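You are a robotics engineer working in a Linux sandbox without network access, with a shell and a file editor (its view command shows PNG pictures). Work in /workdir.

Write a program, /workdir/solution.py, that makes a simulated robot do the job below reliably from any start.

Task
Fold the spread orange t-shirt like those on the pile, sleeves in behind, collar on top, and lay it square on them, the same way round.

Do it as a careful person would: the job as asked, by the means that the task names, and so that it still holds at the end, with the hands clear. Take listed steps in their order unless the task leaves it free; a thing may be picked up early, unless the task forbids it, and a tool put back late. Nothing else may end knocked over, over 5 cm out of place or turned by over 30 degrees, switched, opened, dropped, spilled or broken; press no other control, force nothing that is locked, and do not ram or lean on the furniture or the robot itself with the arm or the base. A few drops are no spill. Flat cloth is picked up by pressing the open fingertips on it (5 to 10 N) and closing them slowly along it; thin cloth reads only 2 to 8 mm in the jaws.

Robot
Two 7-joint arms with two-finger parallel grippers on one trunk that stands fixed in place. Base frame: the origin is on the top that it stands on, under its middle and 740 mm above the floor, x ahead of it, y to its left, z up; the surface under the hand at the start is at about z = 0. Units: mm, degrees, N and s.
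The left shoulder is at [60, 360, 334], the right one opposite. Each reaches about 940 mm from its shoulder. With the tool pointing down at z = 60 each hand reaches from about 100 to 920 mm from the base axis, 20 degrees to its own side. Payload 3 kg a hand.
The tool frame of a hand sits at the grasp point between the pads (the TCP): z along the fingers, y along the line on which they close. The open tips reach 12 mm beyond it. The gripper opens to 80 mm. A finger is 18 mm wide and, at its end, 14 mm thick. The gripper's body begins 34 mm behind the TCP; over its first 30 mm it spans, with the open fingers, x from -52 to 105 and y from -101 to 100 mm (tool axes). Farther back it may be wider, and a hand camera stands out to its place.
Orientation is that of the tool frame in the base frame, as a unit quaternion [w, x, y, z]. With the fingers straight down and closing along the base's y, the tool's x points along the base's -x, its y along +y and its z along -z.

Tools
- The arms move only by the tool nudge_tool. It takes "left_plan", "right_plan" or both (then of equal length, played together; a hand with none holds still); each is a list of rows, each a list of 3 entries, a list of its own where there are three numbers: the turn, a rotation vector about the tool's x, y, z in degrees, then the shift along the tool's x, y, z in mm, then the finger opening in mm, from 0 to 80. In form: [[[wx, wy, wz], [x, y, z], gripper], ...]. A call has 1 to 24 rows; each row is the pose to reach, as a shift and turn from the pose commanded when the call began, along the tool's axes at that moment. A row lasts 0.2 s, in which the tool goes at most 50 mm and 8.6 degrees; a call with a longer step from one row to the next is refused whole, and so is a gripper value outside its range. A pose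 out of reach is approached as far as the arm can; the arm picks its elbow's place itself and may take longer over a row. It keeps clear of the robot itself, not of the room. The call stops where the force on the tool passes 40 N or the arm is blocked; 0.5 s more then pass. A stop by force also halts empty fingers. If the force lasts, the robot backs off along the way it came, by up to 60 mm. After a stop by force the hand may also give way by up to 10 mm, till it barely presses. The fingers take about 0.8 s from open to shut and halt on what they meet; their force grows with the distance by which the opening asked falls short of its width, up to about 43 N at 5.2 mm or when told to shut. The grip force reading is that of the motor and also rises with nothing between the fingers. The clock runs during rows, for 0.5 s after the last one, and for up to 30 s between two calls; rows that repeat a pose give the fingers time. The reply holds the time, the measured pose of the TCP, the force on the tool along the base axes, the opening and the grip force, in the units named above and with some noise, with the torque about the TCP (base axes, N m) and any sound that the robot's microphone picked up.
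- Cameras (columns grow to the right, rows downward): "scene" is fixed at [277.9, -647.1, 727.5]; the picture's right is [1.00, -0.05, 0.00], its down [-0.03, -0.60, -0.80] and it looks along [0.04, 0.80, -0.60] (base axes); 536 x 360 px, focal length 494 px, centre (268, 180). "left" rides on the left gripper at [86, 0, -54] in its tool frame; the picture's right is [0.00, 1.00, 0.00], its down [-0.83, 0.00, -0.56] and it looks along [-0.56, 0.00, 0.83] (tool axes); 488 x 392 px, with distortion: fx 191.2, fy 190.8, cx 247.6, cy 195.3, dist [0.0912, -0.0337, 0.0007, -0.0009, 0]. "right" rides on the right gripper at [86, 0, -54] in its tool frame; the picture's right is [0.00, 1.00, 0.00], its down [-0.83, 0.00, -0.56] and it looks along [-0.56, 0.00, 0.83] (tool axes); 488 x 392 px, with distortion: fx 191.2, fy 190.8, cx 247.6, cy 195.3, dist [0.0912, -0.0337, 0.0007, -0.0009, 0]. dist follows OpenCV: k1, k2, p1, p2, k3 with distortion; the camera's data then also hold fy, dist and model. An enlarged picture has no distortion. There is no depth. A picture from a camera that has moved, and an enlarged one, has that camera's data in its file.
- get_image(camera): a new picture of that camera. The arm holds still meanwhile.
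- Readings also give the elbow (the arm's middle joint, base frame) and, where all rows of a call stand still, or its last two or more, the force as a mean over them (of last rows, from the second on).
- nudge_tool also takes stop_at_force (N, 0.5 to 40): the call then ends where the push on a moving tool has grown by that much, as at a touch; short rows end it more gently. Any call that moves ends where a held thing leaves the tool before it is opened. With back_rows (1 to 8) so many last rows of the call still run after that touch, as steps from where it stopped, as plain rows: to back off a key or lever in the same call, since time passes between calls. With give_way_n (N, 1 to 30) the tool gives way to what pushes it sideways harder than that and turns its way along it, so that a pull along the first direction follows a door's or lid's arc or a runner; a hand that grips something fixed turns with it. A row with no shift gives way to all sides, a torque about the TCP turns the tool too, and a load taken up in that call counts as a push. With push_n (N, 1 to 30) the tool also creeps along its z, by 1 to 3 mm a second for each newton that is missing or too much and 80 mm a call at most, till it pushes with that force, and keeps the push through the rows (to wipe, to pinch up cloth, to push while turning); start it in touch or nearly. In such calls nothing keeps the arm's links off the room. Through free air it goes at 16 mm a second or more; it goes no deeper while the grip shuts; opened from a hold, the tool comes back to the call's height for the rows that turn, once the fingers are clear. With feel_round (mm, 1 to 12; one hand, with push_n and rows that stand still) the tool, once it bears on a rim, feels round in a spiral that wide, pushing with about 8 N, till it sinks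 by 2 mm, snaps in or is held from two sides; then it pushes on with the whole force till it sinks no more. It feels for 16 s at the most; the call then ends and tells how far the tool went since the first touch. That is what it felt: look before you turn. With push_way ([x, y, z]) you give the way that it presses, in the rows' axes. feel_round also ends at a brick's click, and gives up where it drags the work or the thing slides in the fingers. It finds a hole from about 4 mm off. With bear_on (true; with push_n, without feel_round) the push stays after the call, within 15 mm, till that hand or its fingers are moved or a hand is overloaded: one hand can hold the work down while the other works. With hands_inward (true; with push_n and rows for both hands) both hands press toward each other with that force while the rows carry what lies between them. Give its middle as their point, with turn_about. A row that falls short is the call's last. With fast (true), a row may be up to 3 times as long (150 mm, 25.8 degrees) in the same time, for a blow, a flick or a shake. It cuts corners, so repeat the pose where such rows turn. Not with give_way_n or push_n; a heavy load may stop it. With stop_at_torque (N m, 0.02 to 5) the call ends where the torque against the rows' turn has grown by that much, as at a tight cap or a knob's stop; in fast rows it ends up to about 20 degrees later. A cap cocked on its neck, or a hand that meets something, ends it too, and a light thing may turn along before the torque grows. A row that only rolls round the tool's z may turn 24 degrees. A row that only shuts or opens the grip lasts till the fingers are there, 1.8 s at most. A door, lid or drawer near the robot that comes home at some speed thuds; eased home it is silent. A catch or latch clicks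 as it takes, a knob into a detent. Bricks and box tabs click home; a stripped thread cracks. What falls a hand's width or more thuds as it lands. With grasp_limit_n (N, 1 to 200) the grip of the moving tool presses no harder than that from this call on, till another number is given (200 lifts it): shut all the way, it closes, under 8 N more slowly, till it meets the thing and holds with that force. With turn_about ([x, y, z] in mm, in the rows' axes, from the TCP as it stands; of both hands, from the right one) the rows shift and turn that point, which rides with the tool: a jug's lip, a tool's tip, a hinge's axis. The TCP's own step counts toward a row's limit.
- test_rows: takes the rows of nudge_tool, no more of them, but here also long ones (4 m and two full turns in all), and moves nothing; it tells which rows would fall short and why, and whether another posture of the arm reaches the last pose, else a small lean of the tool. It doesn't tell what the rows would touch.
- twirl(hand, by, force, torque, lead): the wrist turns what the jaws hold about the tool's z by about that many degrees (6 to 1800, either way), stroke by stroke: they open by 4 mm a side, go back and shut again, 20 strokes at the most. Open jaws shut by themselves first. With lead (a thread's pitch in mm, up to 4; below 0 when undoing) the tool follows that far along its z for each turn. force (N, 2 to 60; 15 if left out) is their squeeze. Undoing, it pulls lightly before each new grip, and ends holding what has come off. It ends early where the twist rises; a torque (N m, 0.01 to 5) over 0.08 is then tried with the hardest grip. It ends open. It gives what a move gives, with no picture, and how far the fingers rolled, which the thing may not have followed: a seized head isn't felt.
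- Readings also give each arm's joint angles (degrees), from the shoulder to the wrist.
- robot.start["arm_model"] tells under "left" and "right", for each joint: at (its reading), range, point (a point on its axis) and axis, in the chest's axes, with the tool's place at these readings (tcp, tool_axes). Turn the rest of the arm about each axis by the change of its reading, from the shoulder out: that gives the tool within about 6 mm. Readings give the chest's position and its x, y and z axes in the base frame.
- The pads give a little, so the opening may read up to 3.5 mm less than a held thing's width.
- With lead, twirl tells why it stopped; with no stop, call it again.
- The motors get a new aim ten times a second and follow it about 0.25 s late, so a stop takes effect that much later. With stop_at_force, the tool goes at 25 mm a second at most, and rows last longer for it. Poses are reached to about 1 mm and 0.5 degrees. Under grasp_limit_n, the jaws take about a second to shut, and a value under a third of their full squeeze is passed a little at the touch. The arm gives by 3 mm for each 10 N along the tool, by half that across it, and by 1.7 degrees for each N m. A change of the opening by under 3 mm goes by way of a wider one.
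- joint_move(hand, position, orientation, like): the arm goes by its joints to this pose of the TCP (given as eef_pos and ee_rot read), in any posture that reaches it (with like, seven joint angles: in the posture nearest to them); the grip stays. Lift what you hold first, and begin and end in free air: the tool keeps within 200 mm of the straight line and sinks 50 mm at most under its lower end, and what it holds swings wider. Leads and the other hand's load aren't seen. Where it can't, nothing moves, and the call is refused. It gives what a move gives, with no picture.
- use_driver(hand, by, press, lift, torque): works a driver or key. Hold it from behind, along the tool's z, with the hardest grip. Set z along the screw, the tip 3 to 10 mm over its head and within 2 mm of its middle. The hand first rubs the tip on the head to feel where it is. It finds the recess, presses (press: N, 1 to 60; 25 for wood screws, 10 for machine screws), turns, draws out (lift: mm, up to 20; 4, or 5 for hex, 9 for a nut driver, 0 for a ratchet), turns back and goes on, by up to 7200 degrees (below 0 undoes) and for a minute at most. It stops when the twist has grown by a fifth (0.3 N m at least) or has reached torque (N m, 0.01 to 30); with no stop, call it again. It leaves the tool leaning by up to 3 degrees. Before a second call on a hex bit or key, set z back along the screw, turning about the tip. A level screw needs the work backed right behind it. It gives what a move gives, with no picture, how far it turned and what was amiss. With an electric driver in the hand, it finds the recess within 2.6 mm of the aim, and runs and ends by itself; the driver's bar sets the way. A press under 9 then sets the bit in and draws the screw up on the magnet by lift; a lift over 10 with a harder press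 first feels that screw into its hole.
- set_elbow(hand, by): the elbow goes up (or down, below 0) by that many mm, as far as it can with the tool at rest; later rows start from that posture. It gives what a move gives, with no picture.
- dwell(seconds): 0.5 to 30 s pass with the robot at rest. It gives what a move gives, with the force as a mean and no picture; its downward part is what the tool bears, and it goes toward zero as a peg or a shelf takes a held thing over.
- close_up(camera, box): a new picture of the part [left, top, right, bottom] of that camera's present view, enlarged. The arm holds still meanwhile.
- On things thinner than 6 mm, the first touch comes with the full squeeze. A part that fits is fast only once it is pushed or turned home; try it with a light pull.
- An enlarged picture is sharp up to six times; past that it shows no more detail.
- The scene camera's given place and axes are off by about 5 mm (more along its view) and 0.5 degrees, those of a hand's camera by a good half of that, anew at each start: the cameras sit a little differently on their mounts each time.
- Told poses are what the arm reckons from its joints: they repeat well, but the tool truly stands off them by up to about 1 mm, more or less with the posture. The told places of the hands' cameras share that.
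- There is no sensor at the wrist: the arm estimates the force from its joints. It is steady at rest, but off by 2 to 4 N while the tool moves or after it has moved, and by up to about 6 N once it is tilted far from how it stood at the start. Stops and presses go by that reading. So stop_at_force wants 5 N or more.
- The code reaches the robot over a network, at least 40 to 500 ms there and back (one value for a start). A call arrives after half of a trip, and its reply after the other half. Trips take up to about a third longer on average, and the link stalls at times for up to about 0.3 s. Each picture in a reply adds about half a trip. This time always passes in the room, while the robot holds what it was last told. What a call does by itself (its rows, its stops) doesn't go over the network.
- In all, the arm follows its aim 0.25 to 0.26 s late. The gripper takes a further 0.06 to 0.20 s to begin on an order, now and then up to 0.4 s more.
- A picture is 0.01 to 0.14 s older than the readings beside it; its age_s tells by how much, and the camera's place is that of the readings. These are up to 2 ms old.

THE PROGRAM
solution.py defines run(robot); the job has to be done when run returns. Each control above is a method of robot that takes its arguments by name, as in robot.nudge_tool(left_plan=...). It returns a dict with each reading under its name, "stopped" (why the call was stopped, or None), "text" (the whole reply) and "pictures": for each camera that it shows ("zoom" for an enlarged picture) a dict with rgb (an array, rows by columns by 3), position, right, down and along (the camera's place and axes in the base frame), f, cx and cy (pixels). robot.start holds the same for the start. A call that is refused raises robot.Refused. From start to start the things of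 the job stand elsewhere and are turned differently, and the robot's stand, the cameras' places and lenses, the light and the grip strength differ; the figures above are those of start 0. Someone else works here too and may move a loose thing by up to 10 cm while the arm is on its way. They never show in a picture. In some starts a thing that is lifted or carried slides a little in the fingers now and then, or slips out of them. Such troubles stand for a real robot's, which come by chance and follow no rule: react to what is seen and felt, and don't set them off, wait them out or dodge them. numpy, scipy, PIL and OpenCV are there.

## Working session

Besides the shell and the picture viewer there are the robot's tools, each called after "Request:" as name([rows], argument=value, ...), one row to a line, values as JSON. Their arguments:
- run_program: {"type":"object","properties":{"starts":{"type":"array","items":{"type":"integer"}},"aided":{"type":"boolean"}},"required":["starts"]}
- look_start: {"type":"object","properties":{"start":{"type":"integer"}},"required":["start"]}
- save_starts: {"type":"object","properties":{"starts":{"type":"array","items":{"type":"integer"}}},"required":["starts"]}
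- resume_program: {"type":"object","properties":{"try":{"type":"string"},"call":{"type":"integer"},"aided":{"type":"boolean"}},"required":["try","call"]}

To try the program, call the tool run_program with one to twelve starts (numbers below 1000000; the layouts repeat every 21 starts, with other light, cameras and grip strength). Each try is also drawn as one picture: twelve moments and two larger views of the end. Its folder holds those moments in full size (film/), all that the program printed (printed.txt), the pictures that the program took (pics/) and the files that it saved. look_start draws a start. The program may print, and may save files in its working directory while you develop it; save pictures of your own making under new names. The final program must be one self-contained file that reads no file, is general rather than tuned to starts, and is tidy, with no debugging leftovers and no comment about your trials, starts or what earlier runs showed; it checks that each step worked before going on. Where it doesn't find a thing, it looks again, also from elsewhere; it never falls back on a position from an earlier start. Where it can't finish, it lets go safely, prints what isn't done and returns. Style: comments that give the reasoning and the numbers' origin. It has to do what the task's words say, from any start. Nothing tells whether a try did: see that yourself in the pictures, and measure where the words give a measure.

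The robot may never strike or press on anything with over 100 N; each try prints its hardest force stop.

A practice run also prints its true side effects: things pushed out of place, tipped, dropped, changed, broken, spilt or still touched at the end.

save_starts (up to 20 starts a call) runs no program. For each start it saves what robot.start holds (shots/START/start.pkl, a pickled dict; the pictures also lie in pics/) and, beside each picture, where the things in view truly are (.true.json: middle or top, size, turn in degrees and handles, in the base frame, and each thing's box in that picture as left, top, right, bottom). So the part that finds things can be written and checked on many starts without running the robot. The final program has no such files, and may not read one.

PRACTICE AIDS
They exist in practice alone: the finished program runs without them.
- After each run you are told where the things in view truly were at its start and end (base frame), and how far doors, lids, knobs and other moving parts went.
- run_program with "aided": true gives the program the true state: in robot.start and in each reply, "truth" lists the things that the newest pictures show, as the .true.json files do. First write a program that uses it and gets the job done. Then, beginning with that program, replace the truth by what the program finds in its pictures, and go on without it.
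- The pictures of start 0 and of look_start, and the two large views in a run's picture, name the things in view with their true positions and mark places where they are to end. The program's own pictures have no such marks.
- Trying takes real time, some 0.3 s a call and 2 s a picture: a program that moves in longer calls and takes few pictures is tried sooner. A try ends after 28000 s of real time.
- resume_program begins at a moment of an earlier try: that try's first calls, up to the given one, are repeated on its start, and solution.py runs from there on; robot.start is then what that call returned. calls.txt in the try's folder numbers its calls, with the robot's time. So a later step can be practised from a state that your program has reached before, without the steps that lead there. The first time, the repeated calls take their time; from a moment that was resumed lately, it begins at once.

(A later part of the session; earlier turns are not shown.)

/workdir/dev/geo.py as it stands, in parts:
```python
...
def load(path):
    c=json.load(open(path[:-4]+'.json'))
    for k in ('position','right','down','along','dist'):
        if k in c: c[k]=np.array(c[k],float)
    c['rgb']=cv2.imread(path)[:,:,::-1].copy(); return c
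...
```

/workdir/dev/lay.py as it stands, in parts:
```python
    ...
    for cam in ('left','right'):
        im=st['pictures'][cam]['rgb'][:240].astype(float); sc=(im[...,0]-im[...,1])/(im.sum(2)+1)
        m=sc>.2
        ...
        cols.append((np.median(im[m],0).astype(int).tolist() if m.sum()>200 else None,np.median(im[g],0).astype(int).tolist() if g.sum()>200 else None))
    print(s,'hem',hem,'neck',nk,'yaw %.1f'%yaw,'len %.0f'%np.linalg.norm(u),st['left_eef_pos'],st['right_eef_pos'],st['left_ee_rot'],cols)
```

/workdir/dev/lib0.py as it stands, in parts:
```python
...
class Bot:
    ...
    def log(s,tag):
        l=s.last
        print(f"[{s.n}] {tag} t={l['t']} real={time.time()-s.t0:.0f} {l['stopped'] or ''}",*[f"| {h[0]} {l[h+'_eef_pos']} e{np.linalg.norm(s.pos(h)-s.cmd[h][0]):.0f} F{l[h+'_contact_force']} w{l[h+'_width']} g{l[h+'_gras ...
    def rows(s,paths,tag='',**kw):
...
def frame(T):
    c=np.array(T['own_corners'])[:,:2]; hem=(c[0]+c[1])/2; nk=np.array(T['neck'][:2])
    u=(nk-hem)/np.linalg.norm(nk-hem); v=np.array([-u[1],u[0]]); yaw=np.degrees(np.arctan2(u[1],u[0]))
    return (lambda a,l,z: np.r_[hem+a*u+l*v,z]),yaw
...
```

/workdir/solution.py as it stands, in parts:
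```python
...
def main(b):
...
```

```bash
cd /workdir; cat > dev/main.py <<'EOF'
"""Folds the spread t-shirt like those on the pile and lays it square on them.

The shirt lies face up and has to end face up, so every fold goes underneath: two
hands pinch up the fold line, lift it till the part beyond it hangs free, and lay it
down so that this part is trapped below. The steps, each checked by a hand camera:

  1. measure the shirt and the pile;
  2. draw the shirt to where both hands can reach its fold lines;
  3. fold one side under, then the other, leaving a strip as wide as the pile;
  4. turn the strip on the table (the arms would cross in a half turn in the air);
  5. pick it up across its middle, so that it hangs halved, and lay it on the pile.

Units are mm, degrees and N. On a garment, "a" runs toward the collar and "l" to the
left of that. A hand's pose is (x, y, z, yaw, tilt); a station is the two hands' poses.
"""

from dataclasses import dataclass

import cv2
import numpy as np
from scipy.spatial.transform import Rotation
from scipy.stats import theilslopes

HANDS = ("left", "right")
TRIES = 3

# --- The gripper ---
OPEN = 80
PRESS = 7            # the middle of the 5 to 10 N that pick up cloth
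TOUCH_Z = 20         # the tips reach 12 mm past the TCP; this leaves 8 for cloth and air
HOVER_Z = 110        # clear of raised folds, with the cloth in view of the hand cameras
EMPTY = 1.0          # cloth reads 2 mm or more in the jaws

# --- The cameras ---
LOOK_TILT = 18       # turns the part of the picture that is free of fingers straight down
FREE_ROWS = 0.62     # the share of a hand camera's picture that lies above its fingers
ORANGE = 0.125       # (R - G) / (R + G + B): half way between the cloth and a grey top
GRID_X = np.arange(-100, 760, dtype=np.float32)     # the top and a margin, at 1 mm
GRID_Y = np.arange(-520, 760, dtype=np.float32)
GRID_ORIGIN = np.array([GRID_X[0], GRID_Y[0]], float)

# --- Places that suit the arms ---
# The near hand's camera (105 mm out) must pass the robot's post while the hand holds
# the hem, and each hand must keep off the other arm's foot.
HEM_X, HEM_Y = 132, (-35, -15)
TURN_AT = np.array([420.0, -10.0])     # the middle of the turned strip
OVER_TABLE = (340, -30)                # a camera here sees all that both arms reach
OVER_LEFT = (420, 430)                 # and here the left arm's own side
PARKED = {"left": (330, 330, 300, 0, 0), "right": (480, -260, 280, 0, 0)}


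class Trouble(Exception):
    """A step did not work out."""


# ------------------------------------------------------------------------- geometry

def heading(yaw):
    return np.array([np.cos(np.radians(yaw)), np.sin(np.radians(yaw))])


def bearing(vector):
    return np.degrees(np.arctan2(vector[1], vector[0]))


def near(angle, reference):
    """The same direction, told within half a turn of the reference."""
    return (angle - reference + 180) % 360 + reference - 180


def orientation(yaw, tilt):
    """Fingers down; tilt points them toward the side on which the camera sits."""
    return Rotation.from_euler("ZY", [yaw, 180 + tilt], degrees=True)


@dataclass
class Frame:
    """Axes a and l, flat on the table."""
    origin: np.ndarray
    yaw: float

    def at(self, a, l=0):
        return self.origin + a * heading(self.yaw) + l * heading(self.yaw + 90)

    def local(self, points):
        points = np.asarray(points) - self.origin
        return points @ heading(self.yaw), points @ heading(self.yaw + 90)

    def toward(self, other, share):
        return Frame(self.origin + share * (other.origin - self.origin),
                     self.yaw + share * (other.yaw - self.yaw))


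# --------------------------------------------------------------------------- vision

def top_view(picture, z):
    """How orange the plane at height z looks, and where the picture shows it."""
    def component(axis):
        axis = np.asarray(picture[axis], np.float32)
        x, y, height = np.asarray(picture["position"], np.float32)
        return ((GRID_X - x) * axis[0])[:, None] + (GRID_Y - y) * axis[1] + (z - height) * axis[2]

    depth = np.maximum(component("along"), 1)
    x, y = component("right") / depth, component("down") / depth
    r2 = np.minimum(x * x + y * y, 3)     # the lens model folds back outside the picture
    k1, k2, p1, p2, k3 = picture["dist"]
    radial = 1 + r2 * (k1 + r2 * (k2 + r2 * k3))
    u = picture["f"] * (x * radial + 2 * p1 * x * y + p2 * (r2 + 2 * x * x)) + picture["cx"] - 0.5
    v = picture["fy"] * (y * radial + 2 * p2 * x * y + p1 * (r2 + 2 * y * y)) + picture["cy"] - 0.5
    rgb = picture["rgb"].astype(np.float32)
    seen = (r2 < 3) & (u > 0) & (u < rgb.shape[1] - 1) & (v > 0) & (v < FREE_ROWS * rgb.shape[0])
    rgb = cv2.remap(rgb, u.astype(np.float32), v.astype(np.float32), cv2.INTER_LINEAR)
    score = (rgb[..., 0] - rgb[..., 1]) / (rgb.sum(axis=2) + 20)    # 20 keeps dark grain out
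    return cv2.GaussianBlur(score, (0, 0), 1) * seen, seen


def filled(outline):
    mask = np.zeros((len(GRID_X), len(GRID_Y)), np.uint8)
    cv2.fillPoly(mask, [np.round(outline - GRID_ORIGIN)[:, ::-1].astype(np.int32)], 1)
    return mask


@dataclass
class Garment:
    """An orange patch as seen from above."""
    outline: np.ndarray
    area: float
    middle: np.ndarray
    logo: np.ndarray      # the middle of the white print on its chest; None if none shows
    whole: bool           # nothing of it is cut off by the picture's edge


def garments(picture, z):
    """The orange patches of a garment's size, the largest first."""
    score, seen = top_view(picture, z)
    rim = cv2.erode(seen.astype(np.uint8), np.ones((5, 5)), borderValue=0) == 0
    found = []
    for contour in cv2.findContours((score > ORANGE).astype(np.uint8), cv2.RETR_EXTERNAL,
                                    cv2.CHAIN_APPROX_NONE)[0]:
        area = cv2.contourArea(contour)
        if area < 150 ** 2:
            continue
        cells = contour[:, 0, ::-1]
        outline = cells + GRID_ORIGIN
        inside = filled(outline)
        white = np.argwhere((cv2.erode(inside, np.ones((15, 15))) > 0) & (score < ORANGE))
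        found.append(Garment(outline, area, np.argwhere(inside).mean(axis=0) + GRID_ORIGIN,
                             white.mean(axis=0) + GRID_ORIGIN if len(white) > 500 else None,
                             not rim[cells[:, 0], cells[:, 1]].any()))
    return sorted(found, key=lambda garment: -garment.area)


class Shape:
    """A garment's outline in its own axes, with a = 0 at the end opposite the collar.

    The a axis follows its middle line (along=0.5), its right edge (0) or its left (1).
    """

    def __init__(self, garment, yaw, along=0.5):
        self.outline, self.logo = garment.outline, garment.logo
        self.frame = Frame(garment.middle, yaw)
        for _ in range(4):
            self._take_edges()
            slope, offset = theilslopes(self.right + along * self.widths, self.stations,
                                        method="joint")[:2]
            self.frame = Frame(self.frame.at(0, offset),
                               self.frame.yaw + np.degrees(np.arctan(slope)))
        self._take_edges()

    def _take_edges(self):
        a, _ = self.frame.local(self.outline)
        self.frame = Frame(self.frame.at(a.min()), self.frame.yaw)
        self.a, self.l = self.frame.local(self.outline)
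        self.length = self.a.max()
        # The corners are round, and the shoulders slope over the last 40 mm.
        self.stations = np.linspace(25, self.length - 45, 25)
        cuts = [self.l[abs(self.a - a) < 1.5] for a in self.stations]
        self.right = np.array([cut.min() for cut in cuts])
        self.left = np.array([cut.max() for cut in cuts])
        self.widths = self.left - self.right
        self.width = np.median(self.widths)

    def ends(self, l):
        """Where a line along the garment enters and leaves it."""
        cut = self.a[abs(self.l - l) < 1.5]
        return cut.min(), cut.max()


def drift(picture, outline, z, region=True):
    """How far a garment has shifted from its outline, judged by the part in view."""
    score, seen = top_view(picture, z)
    votes = np.where(score > ORANGE, 1, -1) * (seen & region)
    reach = 120    # things are moved by 100 mm at the most
    votes = np.pad(votes[::2, ::2].astype(np.float32), reach // 2)
    fit = cv2.matchTemplate(votes, filled(outline)[::2, ::2].astype(np.float32), cv2.TM_CCORR)
    shifts = np.moveaxis(np.indices(fit.shape), 0, -1) * 2 - reach
    # Where the view cannot tell shifts apart, the shortest one wins.
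    fit -= 3 * np.linalg.norm(shifts, axis=2)
    return shifts[np.unravel_index(fit.argmax(), fit.shape)].astype(float)


# ----------------------------------------------------------------------------- arms

class Arms:
    """Both arms, moved together along straight lines between stations."""

    def __init__(self, robot):
        self.robot = robot
        self.now = robot.start
        self.opening = OPEN

    def _measured(self, hand):
        w, x, y, z = self.now[hand + "_ee_rot"]
        return np.array(self.now[hand + "_eef_pos"], float), Rotation.from_quat([x, y, z, w])

    def station(self):
        poses = []
        # The left wrist has most of its travel clockwise, the right one anticlockwise.
        for hand, mid_travel in zip(HANDS, (-90, 90)):
            position, rotation = self._measured(hand)
            yaw, tilt, _ = (rotation * orientation(0, 0).inv()).as_euler("ZYX", degrees=True)
            poses.append([*position, near(yaw, mid_travel), tilt])
        return np.array(poses)

    def widths(self):
        return np.array([self.now[hand + "_width"] for hand in HANDS])

    def _plan(self, hand, poses):
        position, rotation = self._measured(hand)
        back = rotation.inv()
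        return [[(back * orientation(*pose[3:])).as_rotvec(degrees=True).tolist(),
                 back.apply(pose[:3] - position).tolist(), self.opening] for pose in poses]

    def _call(self, plans, **options):
        self.now = self.robot.nudge_tool(left_plan=plans[0], right_plan=plans[1], **options)
        if self.now["stopped"]:
            raise Trouble(f"a move was stopped: {self.now['stopped']}")

    def move(self, *stations, step=44, opening=None, **options):
        """Goes through the stations by at most step mm and 8 degrees a row."""
        if opening is not None:
            self.opening = opening
        rows, last = [], self.station()
        for station in stations:
            change = np.asarray(station, float) - last
            count = int(np.ceil(max(np.linalg.norm(change[:, :3], axis=1).max() / step,
                                    np.linalg.norm(change[:, 3:], axis=1).max() / 7.6, 0.1)))
            rows += [last + change * (i + 1) / count for i in range(count)]
            last = rows[-1]
        for part in np.array_split(np.array(rows), -(-len(rows) // 24)):
            self._call([self._plan(hand, part[:, i]) for i, hand in enumerate(HANDS)], **options)
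            miss = np.linalg.norm((self.station() - part[-1])[:, :3], axis=1).max()
            if miss > 8 or abs((self.station() - part[-1])[:, 3:]).max() > 4:
                raise Trouble(f"a hand fell {miss:.0f} mm short")
            if self.opening == 0 and self.widths().min() < EMPTY:
                raise Trouble("the cloth slipped from a hand")

    def reaches(self, hand, *poses):
        plan = self._plan(hand, np.array(poses))
        return "every row is in reach" in self.robot.test_rows(**{hand + "_plan": plan})["text"]

    def stay(self, opening, rows=1, **options):
        self.opening = opening
        self._call([[[[0, 0, 0], [0, 0, 0], opening]] * rows] * 2, **options)

    def rise(self, by):
        self.move(self.station() + (0, 0, by, 0, 0))

    def press(self):
        """Creeps down till both hands bear on the cloth."""
        for _ in range(TRIES):
            self.stay(self.opening, rows=3, push_n=PRESS)
            if min(self.now[hand + "_contact_force"][2] for hand in HANDS) > PRESS / 2:
                return
        raise Trouble("the fingers do not bear on the cloth")

    def pinch(self, least):
        """Picks up a ridge of cloth in each hand; it must read least mm in the jaws."""
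        bite = self.opening
        self.press()
        self.stay(0, push_n=PRESS)
        if self.widths().min() < least:
            widths = self.widths()
            self.stay(bite, push_n=PRESS)    # opening under pressure spreads the ridge again
            raise Trouble(f"the pinch holds too little cloth: {widths} mm")


# -------------------------------------------------------------------------- the job

def looking(spot, height, yaw=0):
    """The hand's pose that puts its camera (at 86, 0, -54 on the tool) over a spot."""
    camera = orientation(yaw, LOOK_TILT).apply([86, 0, -54])
    return (*(np.array([*spot, height]) - camera), yaw, LOOK_TILT)


def across(frame, a, z, leans, gap):
    """Both hands on a line across the garment, gap apart, with their cameras outward.

    The wrists are wider than the gap, so the hands lean away from each other.
    """
    return np.array([(*frame.at(a, -gap / 2), z, frame.yaw + 90, -leans[0]),
                     (*frame.at(a, gap / 2), z, frame.yaw + 270, -leans[1])])


class Job:
    TABLE_VIEW, PILE_VIEW = 580, 420      # camera heights; each sees 0.54 of it to all sides

    def __init__(self, robot):
        self.robot = robot
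        self.arms = Arms(robot)
        self.offset = {hand: np.zeros(3) for hand in HANDS}    # corrections of the cameras
        self.left_to_do = "the shirt is not folded"

    # --- Looking ---

    def picture(self, hand):
        picture = dict(self.robot.get_image(camera=hand)["pictures"][hand])
        axes = np.array([picture[axis] for axis in ("right", "down", "along")])
        picture["position"] = picture["position"] + self.offset[hand] @ axes
        return picture

    def look(self, hand, spot, height, z, pick, other=None):
        """Finds a garment, whole and with its print, looking from elsewhere if need be."""
        spot = np.array(spot, float)
        for aside in ((0, 0), (0, 0), (60, -100), (-40, 100)):
            poses = {**PARKED, **(other or {}), hand: looking(spot + aside, height)}
            self.arms.move([poses[name] for name in HANDS], opening=OPEN)
            picture = self.picture(hand)
            garment = pick(garments(picture, z))
            if garment and garment.whole and garment.logo is not None:
                return garment, picture
            if garment:
                spot = np.clip(garment.middle, (280, spot[1] - 150), (480, spot[1] + 150))
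            height = min(height + 60, 640)
        raise Trouble("a garment is not to be seen whole, with its print on top")

    def see_shirt(self, spot=OVER_TABLE):
        def largest(found):
            return found[0] if found else None
        return self.look("right", spot, self.TABLE_VIEW, 4, largest)[0]

    def check_unmoved(self, shape):
        """With the hands above the cloth: does it still lie where it was measured?"""
        if np.linalg.norm(drift(self.picture("left"), shape.outline, 4)) > 15:
            raise Trouble("the shirt has been moved")

    def survey(self):
        """Corrects both cameras and measures the pile.

        A camera's error turns with the hand. So two views from one place, half a turn
        apart, miss the print by the same amount to opposite sides.
        """
        def second(found):
            return found[1] if len(found) > 1 else None

        def nearest(found):
            return min(found, key=lambda garment: np.linalg.norm(garment.middle - spot), default=None)

        guess = second(garments(self.look("right", OVER_TABLE, self.TABLE_VIEW, 4, lambda f: f[0] if f else None)[1], 30))
        spot = guess.middle if guess else np.array(OVER_LEFT, float)
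        views = []
        for turn in (180, 0):
            self.arms.move([looking(spot, self.PILE_VIEW, -turn),
                            looking(OVER_TABLE, self.TABLE_VIEW, turn)])
            views.append({hand: self.picture(hand) for hand in HANDS})
        for hand, pick, z in (("left", nearest, 30), ("right", lambda f: f[0] if f else None, 4)):
            pair = [pick(garments(view[hand], z)) for view in views]
            error = (pair[1].logo - pair[0].logo) / 2
            picture = views[1][hand]
            axes = np.array([picture[axis] for axis in ("right", "down", "along")])
            self.offset[hand] -= axes[:, :2] @ error
            picture["position"] = picture["position"] - (*error, 0)
            print(f"{hand} camera off by {error.round(1)}")

        # The pile's height is where the two cameras' rays to its print meet.
        def gap(z):
            above, aside = (nearest(garments(views[1][hand], z)) for hand in HANDS)
            return above.logo - aside.logo
        low, high = gap(20), gap(60)
        self.top = 20 + 40 * (low @ (low - high)) / ((low - high) @ (low - high))
        self.measure_pile(nearest(garments(views[1]["left"], self.top - 10)))
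        return garments(views[1]["right"], 4)[0]

    def measure_pile(self, garment):
        # On a halved shirt the print lies nearer to the fold than to the collar.
        self.pile = Shape(garment, near(bearing(garment.middle - garment.logo), -180))
        print(f"pile: {self.pile.length:.0f} x {self.pile.width:.0f} mm, {self.top:.0f} high, "
              f"middle {self.pile.frame.at(self.pile.length / 2).round(1)}, yaw {self.pile.frame.yaw:.1f}")

    # --- Steps ---

    def draw_into_place(self, garment):
        """Drags the shirt by its shoulders; pulled cloth stays flat."""
        for _ in range(TRIES):
            shirt = Shape(garment, bearing(garment.logo - garment.middle))
            hem = shirt.frame.origin
            print(f"shirt: {shirt.length:.0f} long, hem {hem.round(1)}, yaw {shirt.frame.yaw:.1f}")
            goal = Frame(np.array([HEM_X, np.clip(hem[1], *HEM_Y)]), 0)
            if np.linalg.norm(goal.origin - hem) < 12 and abs(shirt.frame.yaw) < 3:
                return shirt
            a = shirt.length - 57 if hem[0] < HEM_X + 12 else 45
            l = 0.74 * shirt.widths[0] / 2

            def hands(frame, z):
                return [(*frame.at(a, side * l), height, frame.yaw, 0)
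                        for side, height in zip((1, -1), np.broadcast_to(z, 2))]

            self.arms.move(hands(shirt.frame, HOVER_Z), opening=30)
            self.check_unmoved(shirt)
            self.arms.move(hands(shirt.frame, TOUCH_Z - 2))
            self.arms.press()
            self.arms.move(hands(goal, self.arms.station()[:, 2]), step=12, push_n=5)
            self.arms.rise(60)
            garment = self.see_shirt((380, -30))
        raise Trouble("the shirt does not follow the fingers")

    def fold_under(self, shape, lines, side, flap, drag):
        """Folds under what lies beyond a line (l at the hem and at the shoulder)."""
        ends = shape.ends(lines[0])[0] + 15, shape.ends(lines[1])[1] - 16

        def hands(inward, z, taut=1.5):
            return [(*shape.frame.at(a + out * taut, l - side * inward), z, shape.frame.yaw, 0)
                    for a, l, out in zip(ends, lines, (-1, 1))]

        self.arms.move(hands(0, HOVER_Z, 0), opening=36)
        self.check_unmoved(shape)
        self.arms.move(hands(0, TOUCH_Z - 2, 0))
        self.arms.pinch(least=EMPTY)
        self.arms.move(hands(15, 50), hands(flap - 12, flap + 18), step=25)
        if drag:
            way = [hands(flap - 49, flap - 9), hands(-5, 32), hands(-18, 24)]
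        else:
            way = [hands(flap - 44, flap - 11), hands(5, 36), hands(-3, 28)]
        self.arms.move(*way, step=18)
        self.arms.stay(30)
        self.arms.rise(55)

    def fold_sides(self, shirt):
        half = self.pile.width / 2
        reach = shirt.widths.max() / 2
        lines = -(half - 7), -(half - 2)
        self.fold_under(shirt, lines, -1, reach + lines[1], drag=True)
        shape = Shape(self.see_shirt((380, -10)), shirt.frame.yaw, along=0)
        print("A", shape.frame, shape.right.round(), shape.left.round(), shape.frame.local(shape.logo))
        lines = 2 * half - 7, 2 * half - 2
        self.fold_under(shape, lines, 1, shape.left.max() - lines[1], drag=False)
        strip = Shape(self.see_shirt((380, -30)), shape.frame.yaw)
        print("B", strip.frame, strip.length, strip.widths.round(), strip.frame.local(strip.logo))
        return strip

    def turn_strip(self, strip):
        """Turns the strip a quarter turn under the pressed, wide open fingers."""
        start = Frame(strip.frame.at(strip.length / 2), strip.frame.yaw)
        goal = Frame(TURN_AT, -90)
        arm = strip.length / 2 - 70

        def hands(frame, z, bulge=0):
            z = np.broadcast_to(z, 2)
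            return [(*frame.at(-arm) - (bulge, 0), z[0], frame.yaw, 0),
                    (*frame.at(arm) - (bulge, 0), z[1], frame.yaw + 180, 0)]

        self.arms.move([(260, 50, 200, 0, 0), (520, -30, 300, 90, 0)], hands(start, HOVER_Z), opening=OPEN)
        self.check_unmoved(strip)
        self.arms.move(hands(start, TOUCH_Z + 1))
        self.arms.press()
        z = self.arms.station()[:, 2]
        self.arms.move(*[hands(start.toward(goal, share), z, 25 * np.sin(np.pi * share))
                         for share in np.linspace(0, 1, 21)[1:]], push_n=6)
        self.arms.rise(70)
        strip = Shape(self.see_shirt(TURN_AT), goal.yaw)
        print("T", strip.frame, strip.length, strip.widths.round(), strip.frame.local(strip.logo))
        return strip

    def pick_up(self, strip):
        leans, gap = (16, 20), 152
        fold = Frame(strip.frame.at(strip.length / 2 - 2), strip.frame.yaw)
        over = across(fold, 0, 130, leans, gap)
        aside = (*fold.at(-150, -150), 200, 0, 0)
        self.arms.move([aside, (*fold.at(0, 110), 300, 110, 0)], [aside, over[1]], over, opening=76)
        self.check_unmoved(strip)
        self.arms.move(across(fold, 0, TOUCH_Z + 2, leans, gap))
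        self.arms.pinch(least=5.5)
        gap = np.linalg.norm(np.subtract(*self.arms.station()[:, :2])) + 2
        height = self.top + strip.length / 2 + 18
        self.arms.move(across(fold, 0, 60, leans, gap), across(fold, 0, height, leans, gap), step=25)
        return fold, leans, gap, height

    def lay_on_pile(self, fold, leans, gap, height):
        pile = self.pile
        start = Frame(pile.frame.at(pile.length - 5), pile.frame.yaw)
        self.arms.move(*[across(fold.toward(start, share), 0, height, leans, gap)
                         for share in np.linspace(0, 1, 21)[1:]])
        a, _ = start.local(np.stack(np.meshgrid(GRID_X, GRID_Y, indexing="ij"), axis=-1))
        print("pile drift", drift(self.picture("left"), pile.outline, self.top - 10, a < -110))
        end = (24, self.top + 30)
        for lean in range(leans[1], 60, 3):
            if self.arms.reaches("right", across(pile.frame, end[0] - 15, end[1], (0, lean), gap)[1]):
                break
        print("lean", lean)
        last = (leans[0], lean)
        self.arms.move(across(pile.frame, pile.length - 20, height - 40, leans, gap),
                       across(pile.frame, end[0] + 15, end[1] + 11, last, gap),
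                       across(pile.frame, *end, last, gap), step=18)
        self.robot.get_image(camera="scene")
        self.arms.stay(50)
        self.arms.move(across(pile.frame, end[0] - 10, end[1] + 70, last, gap))

    def inspect(self):
        spot = self.pile.frame.at(self.pile.length / 2)
        garment, _ = self.look("left", spot, self.PILE_VIEW, self.top + 10, lambda f: f[0] if f else None)
        a, l = self.pile.frame.local(garment.outline)
        shape = Shape(garment, self.pile.frame.yaw)
        print("final a", a.min(), a.max(), "l", l.min(), l.max(), "yaw", shape.frame.yaw, shape.widths.round(),
              "logo", self.pile.frame.local(garment.logo), "pile's", self.pile.frame.local(self.pile.logo))

    def run(self):
        shirt = self.draw_into_place(self.survey())
        strip = self.turn_strip(self.fold_sides(shirt))
        self.lay_on_pile(*self.pick_up(strip))
        self.inspect()


def run(robot):
    job = Job(robot)
    try:
        job.run()
    except (Trouble, robot.Refused) as trouble:
        print("Not done:", trouble)
EOF
cat > dev/hook.py <<'EOF'


# ---- development only ----
import time as _time
class Spy:
    def __init__(s, robot): s.r = robot; s.start = robot.start; s.Refused = robot.Refused; s.n = 0; s.t0 = _time.time()
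    def __getattr__(s, name):
        f = getattr(s.r, name)
        def g(**k):
            l = f(**k); s.n += 1
            if name == 'nudge_tool':
                print(f"[{s.n}] rows={len(k.get('left_plan') or k.get('right_plan'))} {'P' if 'push_n' in k else ''} t={l['t']} real={_time.time()-s.t0:.0f} {l['stopped'] or ''}",
                      *[f"| {np.round(l[h+'_eef_pos']).astype(int).tolist()} F{l[h+'_contact_force'][2]} w{l[h+'_width']} g{l[h+'_grasp_force']} J{np.round(l[h+'_joint angles']).astype(int).tolist()}" for h in HANDS],
                      *[x for x in l['text'].split('\n') if 'reach' in x or 'sound' in x or 'heard' in x], flush=True)
            elif name in ('get_image', 'close_up'):
                for t in l.get('truth', []):
                    if 'own_corners' in t: print(f'[{s.n}]   truth', k['camera'], *[t[q] for q in ('centre', 'top_z', 'own_corners', 'neck')])
            return l
        return g
_run = run
def run(robot):
    spy = Spy(robot)
    if 'dev_run' in globals(): dev_run(spy)
    else: _run(spy)
    spy.close_up(camera='left', box=[150, 10, 350, 240]); spy.get_image(camera='scene')
EOF
cat > dev/t1.py <<'EOF'
import sys,glob,time; sys.path.insert(0,'dev')
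import geo, numpy as np
from main import *
for f in sorted(glob.glob('runs/00[58]*/pics/*right.png')+glob.glob('runs/011*/pics/*right.png')):
    p=geo.load(f)
    if p['position'][2]<400: continue
    t=time.time(); G=garments(p,4); print(f,p['position'],'%.2f'%(time.time()-t),[(int(g.area),g.middle.round(),None if g.logo is None else g.logo.round(1),g.whole) for g in G])
    g=G[0]
    for al in (.5,0):
        s=Shape(g,0 if '011' not in f else -90,al); print('  ',s.frame,round(s.length),s.right.round()[::3],s.left.round()[::3],np.round(s.frame.local(s.logo),1))
EOF
python3 dev/t1.py; python3 -c "import scipy;print(scipy.__version__)"
```

```text
runs/005_start18/pics/003_right.png [385.4 -60.8 555.8] 0.11 [(187959, array([355., -11.]), array([428.6,  -3.6]), False), (53364, array([448., 463.]), array([499.2, 471.8]), False)]
   Frame(origin=array([106.60981567, -29.8680531 ]), yaw=np.float64(4.452128658679324)) 494 [-179. -180. -180. -179. -179. -226. -260. -252. -160.] [180. 179. 179. 179. 179. 226. 260. 254. 162.] [323.    1.2]
   Frame(origin=array([ 104.18390951, -205.04614639]), yaw=np.float64(1.3446734322644027)) 503 [ -3.  -1.   2.   5.   8. -28. -58. -75.  26.] [357. 359. 362. 365. 367. 425. 463. 427. 334.] [329.  193.8]
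runs/005_start18/pics/013_right.png [385.5 -58.7 556.3] 0.06 [(187744, array([387., -18.]), array([461.2, -16.9]), True), (41927, array([437., 453.]), array([548.5, 445.3]), False)]
   Frame(origin=array([138., -18.]), yaw=np.float64(0.0)) 494 [-179. -179. -179. -179. -179. -226. -260. -251. -162.] [180. 180. 179. 179. 179. 225. 258. 254. 163.] [323.2   1.1]
   Frame(origin=array([  81.19165648, -168.57885589]), yaw=np.float64(-10.238768906652659)) 526 [179. -14.  -4.   6.  17.  27. -17. -41.  23.] [341. 350. 361. 371. 381. 464. 486. 421. 333.] [346.9 216.8]
runs/008_start18/pics/015_right.png [385.4 -58.7 556.4] 0.06 [(187727, array([387., -18.]), array([461. , -16.8]), True), (41870, array([436., 453.]), array([548.1, 445.7]), False)]
   Frame(origin=array([138., -18.]), yaw=np.float64(0.0)) 494 [-179. -179. -179. -179. -179. -226. -260. -251. -162.] [179. 179. 179. 179. 179. 225. 259. 254. 163.] [323.    1.2]
   Frame(origin=array([  80.84786827, -168.24763582]), yaw=np.float64(-10.276688405022401)) 525 [180. -15.  -4.   6.  16.  27. -17. -41.  22.] [340. 350. 360. 370. 381. 463. 487. 421. 336.] [347.  216.9]
runs/008_start18/pics/029_right.png [384.  -19.5 555.4] 0.06 [(145688, array([383.,  -1.]), array([462.6, -46.4]), True), (54135, array([445., 464.]), array([498.7, 469.1]), True)]
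   Frame(origin=array([128.93473268, -17.06316671]), yaw=np.float64(2.6123187679281177)) 503 [-140. -144. -146. -149. -150. -152. -152. -154. -156.] [149. 146. 144. 142. 139. 137. 204. 224. 126.] [332.  -44.5]
   Frame(origin=array([ 135.08834989, -157.87418401]), yaw=np.float64(0.6428429208324541)) 498 [ 2. -0. -1. -1. -1. -0.  1.  0.  1.] [290. 290. 288. 288. 288. 330. 362. 368. 274.] [328.7 107.8]
runs/008_start18/pics/045_right.png [386.2 -19.7 556.2] 0.05 [(100972, array([378., -34.]), array([466. , -29.1]), True), (54125, array([446., 464.]), array([499.2, 469.2]), True)]
   Frame(origin=array([138.6621953, -33.4218937]), yaw=np.float64(-0.1801748133675008)) 493 [-109. -107. -107. -108. -107. -106. -104. -101. -102.] [113. 111. 107. 105. 105. 103. 104. 105. 106.] [327.3   5.4]
   Frame(origin=array([ 141.95716808, -142.86427265]), yaw=np.float64(0.8150598400600378)) 491 [ 0.  1. -0. -2. -1. -1. -0.  1. -0.] [222. 219. 214. 211. 211. 208. 207. 207. 208.] [325.6 109.2]
runs/011_start18/pics/058_right.png [386.  -20.5 556.1] 0.06 [(101123, array([419.,   6.]), array([423.9, -82.6]), True), (54021, array([446., 465.]), array([499. , 469.8]), True)]
   Frame(origin=array([420.37401044, 244.83002049]), yaw=np.float64(-90.44186100494822)) 494 [-109. -108. -107. -107. -107. -105. -103. -102. -102.] [115. 110. 107. 105. 104. 103. 103. 106. 106.] [327.4   6.1]
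   Frame(origin=array([310.75892483, 242.03717711]), yaw=np.float64(-89.45735610065)) 492 [-0.  0. -0. -1. -1. -0.  1.  0. -0.] [224. 219. 214. 212. 211. 208. 207. 209. 208.] [325.7 110.1]
1.16.1
```

```bash
cd /workdir; python3 - <<'EOF'
s=open('dev/main.py').read()
s=s.replace("reach = shirt.widths.max() / 2","reach = np.ptp(shirt.l) / 2").replace("shape.left.max() - lines[1]","shape.l.max() - lines[1]")
s=s.replace("lines = -(half - 7), -(half - 2)","lines = -(half - 8), -(half - 2)").replace("lines = 2 * half - 7, 2 * half - 2","lines = 2 * half - 12, 2 * half - 1")
open('dev/main.py','w').write(s)
EOF
cat dev/main.py dev/hook.py > solution.py
```

```text
(no output)
```

Request:
run_program(starts=[106,118], aided=true)

```text
start 106: the program ran to its end; ended at 58 s after 32 calls; force stops 0; side effects: none; picture: runs/014_start106/film.png
truly, at the start (base frame, mm): spread orange t-shirt middle [309.0, -90.0, 2.0], its own corners (two of the hem, then the upper outer ends) [[81.0, 130.0, 2.0], [24.0, -230.0, 3.0], [391.0, -381.0, 3.0], [477.0, 161.0, 3.0]], the middle of its top edge [530.0, -125.0, 2.0], 100% lying open; folded orange t-shirt middle [437.0, 446.0, 31.0], turned 91.0 degrees; folded orange t-shirt middle [440.0, 442.0, 10.0], turned 89.0 degrees
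truly, at the end (base frame, mm): spread orange t-shirt middle [391.0, -36.0, 4.0], its own corners (two of the hem, then the upper outer ends) [[128.0, 109.0, 2.0], [134.0, -103.0, 1.0], [517.0, -9.0, 1.0], [513.0, 208.0, 2.0]], the middle of its top edge [613.0, -66.0, 2.0], 80% lying open; folded orange t-shirt middle [440.0, 442.0, 10.0], turned 89.0 degrees
0], [515.0, 239.0, 2.0]] [615.0, -34.0, 2.0]
[21] rows=3  t=35.2 real=115  | [149, -135, 18] F1.2 w35.7 g0.0 J[62, 31, 15, 133, -24, 18, 97] | [588, -138, 18] F-0.6 w36.4 g0.2 J[17, 36, 6, 120, -8, 25, 28]
[22] rows=3 P t=36.4 real=133  | [149, -136, 15] F5.4 w35.7 g0.4 J[62, 31, 14, 133, -24, 18, 97] | [590, -137, 14] F7.0 w36.4 g0.0 J[17, 37, 5, 119, -8, 24, 28]
[23] rows=1 P t=42.1 real=209  | [150, -137, 15] F7.0 w4.8 g7.0 J[62, 31, 14, 133, -24, 18, 97] | [589, -138, 15] F7.6 w3.4 g40.2 J[17, 37, 5, 120, -8, 24, 28]
[24] rows=11  t=44.9 real=245  | [145, 26, 188] F-0.2 w4.8 g6.7 J[54, -22, 24, 165, 15, 37, 65] | [588, 23, 186] F0.0 w3.4 g40.3 J[27, 28, 10, 103, -6, 51, 39]
[25] rows=15  t=48.6 real=299  | [148, -153, 24] F0.7 w4.8 g6.8 J[60, 32, 17, 130, -25, 22, 98] | [590, -157, 24] F1.1 w3.4 g40.2 J[16, 35, 5, 121, -7, 24, 26]
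[26] rows=1  t=49.8 real=312  | [148, -153, 24] F0.3 w29.6 g0.0 J[60, 32, 17, 130, -25, 22, 98] | [590, -157, 24] F0.7 w30.3 g0.1 J[16, 35, 5, 121, -7, 24, 26]
[27] rows=2  t=50.9 real=318  | [147, -152, 79] F-0.3 w29.6 g0.0 J[56, 24, 22, 133, -20, 26, 94] | [590, -157, 79] F0.0 w30.3 g0.1 J[15, 27, 6, 123, -6, 30, 25]
[28] rows=13  t=54.1 real=321  | [328, 330, 300] F0.7 w79.9 g0.0 J[16, -54, -10, 167, -9, 66, 14] | [445, -8, 502] F1.1 w79.9 g0.1 J[22, 3, 17, 88, 10, 103, 40]
[29]   truth right [391.0, -36.0, 4.0] 18.0 [[128.0, 109.0, 2.0], [134.0, -103.0, 1.0], [517.0, -9.0, 1.0], [513.0, 208.0, 2.0]] [613.0, -66.0, 2.0]
A Frame(origin=array([ 130.3217437 , -170.52258517]), yaw=np.float64(0.30970389995884073)) [ 0.  0.  0.  0. -0. -0. -0. -0. -0. -0. -1. -1. -1. -1. -1. -0.  1.  1.
  1.  1. -1.  0.  0.  0.  1.] [277. 277. 278. 278. 279. 279. 280. 280. 280. 280. 279. 280. 280. 280.
 281. 326. 338. 350. 361. 372. 377. 356. 327. 298. 265.] (np.float64(325.5033293856749), np.float64(103.05632818071291))
[30] rows=10  t=58.0 real=326  | [165, 58, 127] F0.3 w35.4 g0.1 J[2, -72, 88, 163, 83, 73, 20] | [580, 41, 109] F0.9 w35.7 g0.1 J[27, 36, 11, 102, -10, 43, 43] left hand out of reach, approached as far as the arm can: row 10 (row 10: the arm would meet the robot's body; short by 38.0 mm and 0.0 degrees)
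Not done: a hand fell 38 mm short
[31]   truth left [391.0, -36.0, 4.0] 18.0 [[128.0, 109.0, 2.0], [134.0, -103.0, 1.0], [517.0, -9.0, 1.0], [513.0, 208.0, 2.0]] [613.0, -66.0, 2.0]
[32]   truth scene [391.0, -36.0, 4.0] 18.0 [[128.0, 109.0, 2.0], [134.0, -103.0, 1.0], [517.0, -9.0, 1.0], [513.0, 208.0, 2.0]] [613.0, -66.0, 2.0]

start 118: the program ran to its end; ended at 59 s after 31 calls; force stops 0; side effects: none; picture: runs/014_start118/film.png
truly, at the start (base frame, mm): spread orange t-shirt middle [327.0, 1.0, 2.0], its own corners (two of the hem, then the upper outer ends) [[39.0, 135.0, 2.0], [103.0, -224.0, 3.0], [499.0, -248.0, 3.0], [404.0, 293.0, 3.0]], the middle of its top edge [548.0, 39.0, 2.0], 100% lying open; folded orange t-shirt middle [437.0, 446.0, 31.0], turned 91.0 degrees; folded orange t-shirt middle [440.0, 442.0, 10.0], turned 89.0 degrees
truly, at the end (base frame, mm): spread orange t-shirt middle [393.0, -35.0, 4.0], its own corners (two of the hem, then the upper outer ends) [[134.0, 114.0, 2.0], [135.0, -99.0, 1.0], [523.0, -6.0, 1.0], [521.0, 204.0, 2.0]], the middle of its top edge [614.0, -72.0, 2.0], 78% lying open; folded orange t-shirt middle [440.0, 442.0, 10.0], turned 89.0 degrees; folded orange t-shirt middle [437.0, 446.0, 31.0], turned 91.0 degrees
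 239.0, 2.0]] [616.0, -35.0, 2.0]
[20] rows=3  t=35.1 real=118  | [148, -128, 18] F0.7 w35.9 g0.1 J[61, 30, 15, 135, -25, 17, 98] | [591, -136, 18] F-2.0 w36.3 g0.0 J[15, 36, 7, 119, -11, 25, 31]
[21] rows=3 P t=36.3 real=132  | [148, -129, 15] F5.6 w35.9 g0.3 J[61, 31, 15, 134, -25, 17, 98] | [591, -136, 14] F7.8 w35.9 g0.1 J[15, 37, 7, 119, -11, 24, 30]
[22] rows=1 P t=38.1 real=161  | [148, -129, 15] F6.8 w3.3 g39.0 J[61, 31, 15, 134, -26, 17, 98] | [591, -136, 14] F6.4 w3.3 g32.5 J[15, 37, 7, 119, -11, 24, 31]
[23] rows=11  t=41.0 real=202  | [146, 36, 192] F-1.0 w3.3 g38.5 J[53, -25, 25, 166, 17, 39, 63] | [592, 27, 188] F-0.3 w3.3 g32.6 J[25, 28, 12, 101, -7, 51, 41]
[24] rows=15  t=44.6 real=252  | [146, -147, 25] F0.5 w3.3 g39.0 J[59, 31, 18, 131, -27, 21, 100] | [592, -155, 25] F-0.8 w3.3 g32.8 J[14, 35, 7, 121, -9, 25, 28]
[25] rows=1  t=50.2 real=310  | [146, -147, 25] F0.4 w30.3 g0.1 J[59, 31, 18, 131, -27, 21, 100] | [592, -154, 25] F-1.5 w30.3 g0.1 J[14, 35, 7, 120, -9, 25, 28]
[26] rows=2  t=51.2 real=316  | [146, -147, 80] F-0.5 w30.3 g0.0 J[54, 23, 24, 133, -21, 27, 95] | [592, -154, 79] F-1.6 w30.3 g0.0 J[12, 28, 8, 122, -8, 30, 27]
[27] rows=13  t=54.6 real=318  | [328, 331, 299] F1.6 w79.9 g0.1 J[13, -53, -7, 167, -6, 66, 12] | [444, -11, 503] F-2.0 w79.9 g0.1 J[19, 3, 20, 89, 10, 103, 39]
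[28]   truth right [393.0, -35.0, 4.0] 19.0 [[134.0, 114.0, 2.0], [135.0, -99.0, 1.0], [523.0, -6.0, 1.0], [521.0, 204.0, 2.0]] [614.0, -72.0, 2.0]
A Frame(origin=array([ 128.91257967, -165.11084392]), yaw=np.float64(-0.45079497263256174)) [-3. -3. -1. -0. -0.  0.  0.  1.  1.  2.  2.  2.  2.  1.  0.  0.  1. -0.
 -0. -1. -2. -1. -1. -0. -1.] [276. 276. 277. 277. 276. 276. 276. 276. 276. 276. 276. 276. 276. 276.
 276. 322. 333. 344. 356. 367. 374. 354. 324. 296. 263.] (np.float64(327.1798832406761), np.float64(99.15897097474652))
[29] rows=10  t=58.3 real=323  | [167, 56, 127] F0.3 w35.9 g0.1 J[1, -72, 88, 163, 83, 73, 19] | [589, 35, 111] F-0.4 w36.3 g0.0 J[25, 36, 13, 101, -11, 44, 44] left hand out of reach, approached as far as the arm can: row 10 (row 10: the arm would meet the robot's body; short by 36.0 mm and 0.0 degrees)
Not done: a hand fell 37 mm short
[30]   truth left [393.0, -35.0, 4.0] 19.0 [[134.0, 114.0, 2.0], [135.0, -99.0, 1.0], [523.0, -6.0, 1.0], [521.0, 204.0, 2.0]] [614.0, -72.0, 2.0]
[31]   truth scene [393.0, -35.0, 4.0] 19.0 [[134.0, 114.0, 2.0], [135.0, -99.0, 1.0], [523.0, -6.0, 1.0], [521.0, 204.0, 2.0]] [614.0, -72.0, 2.0]
```

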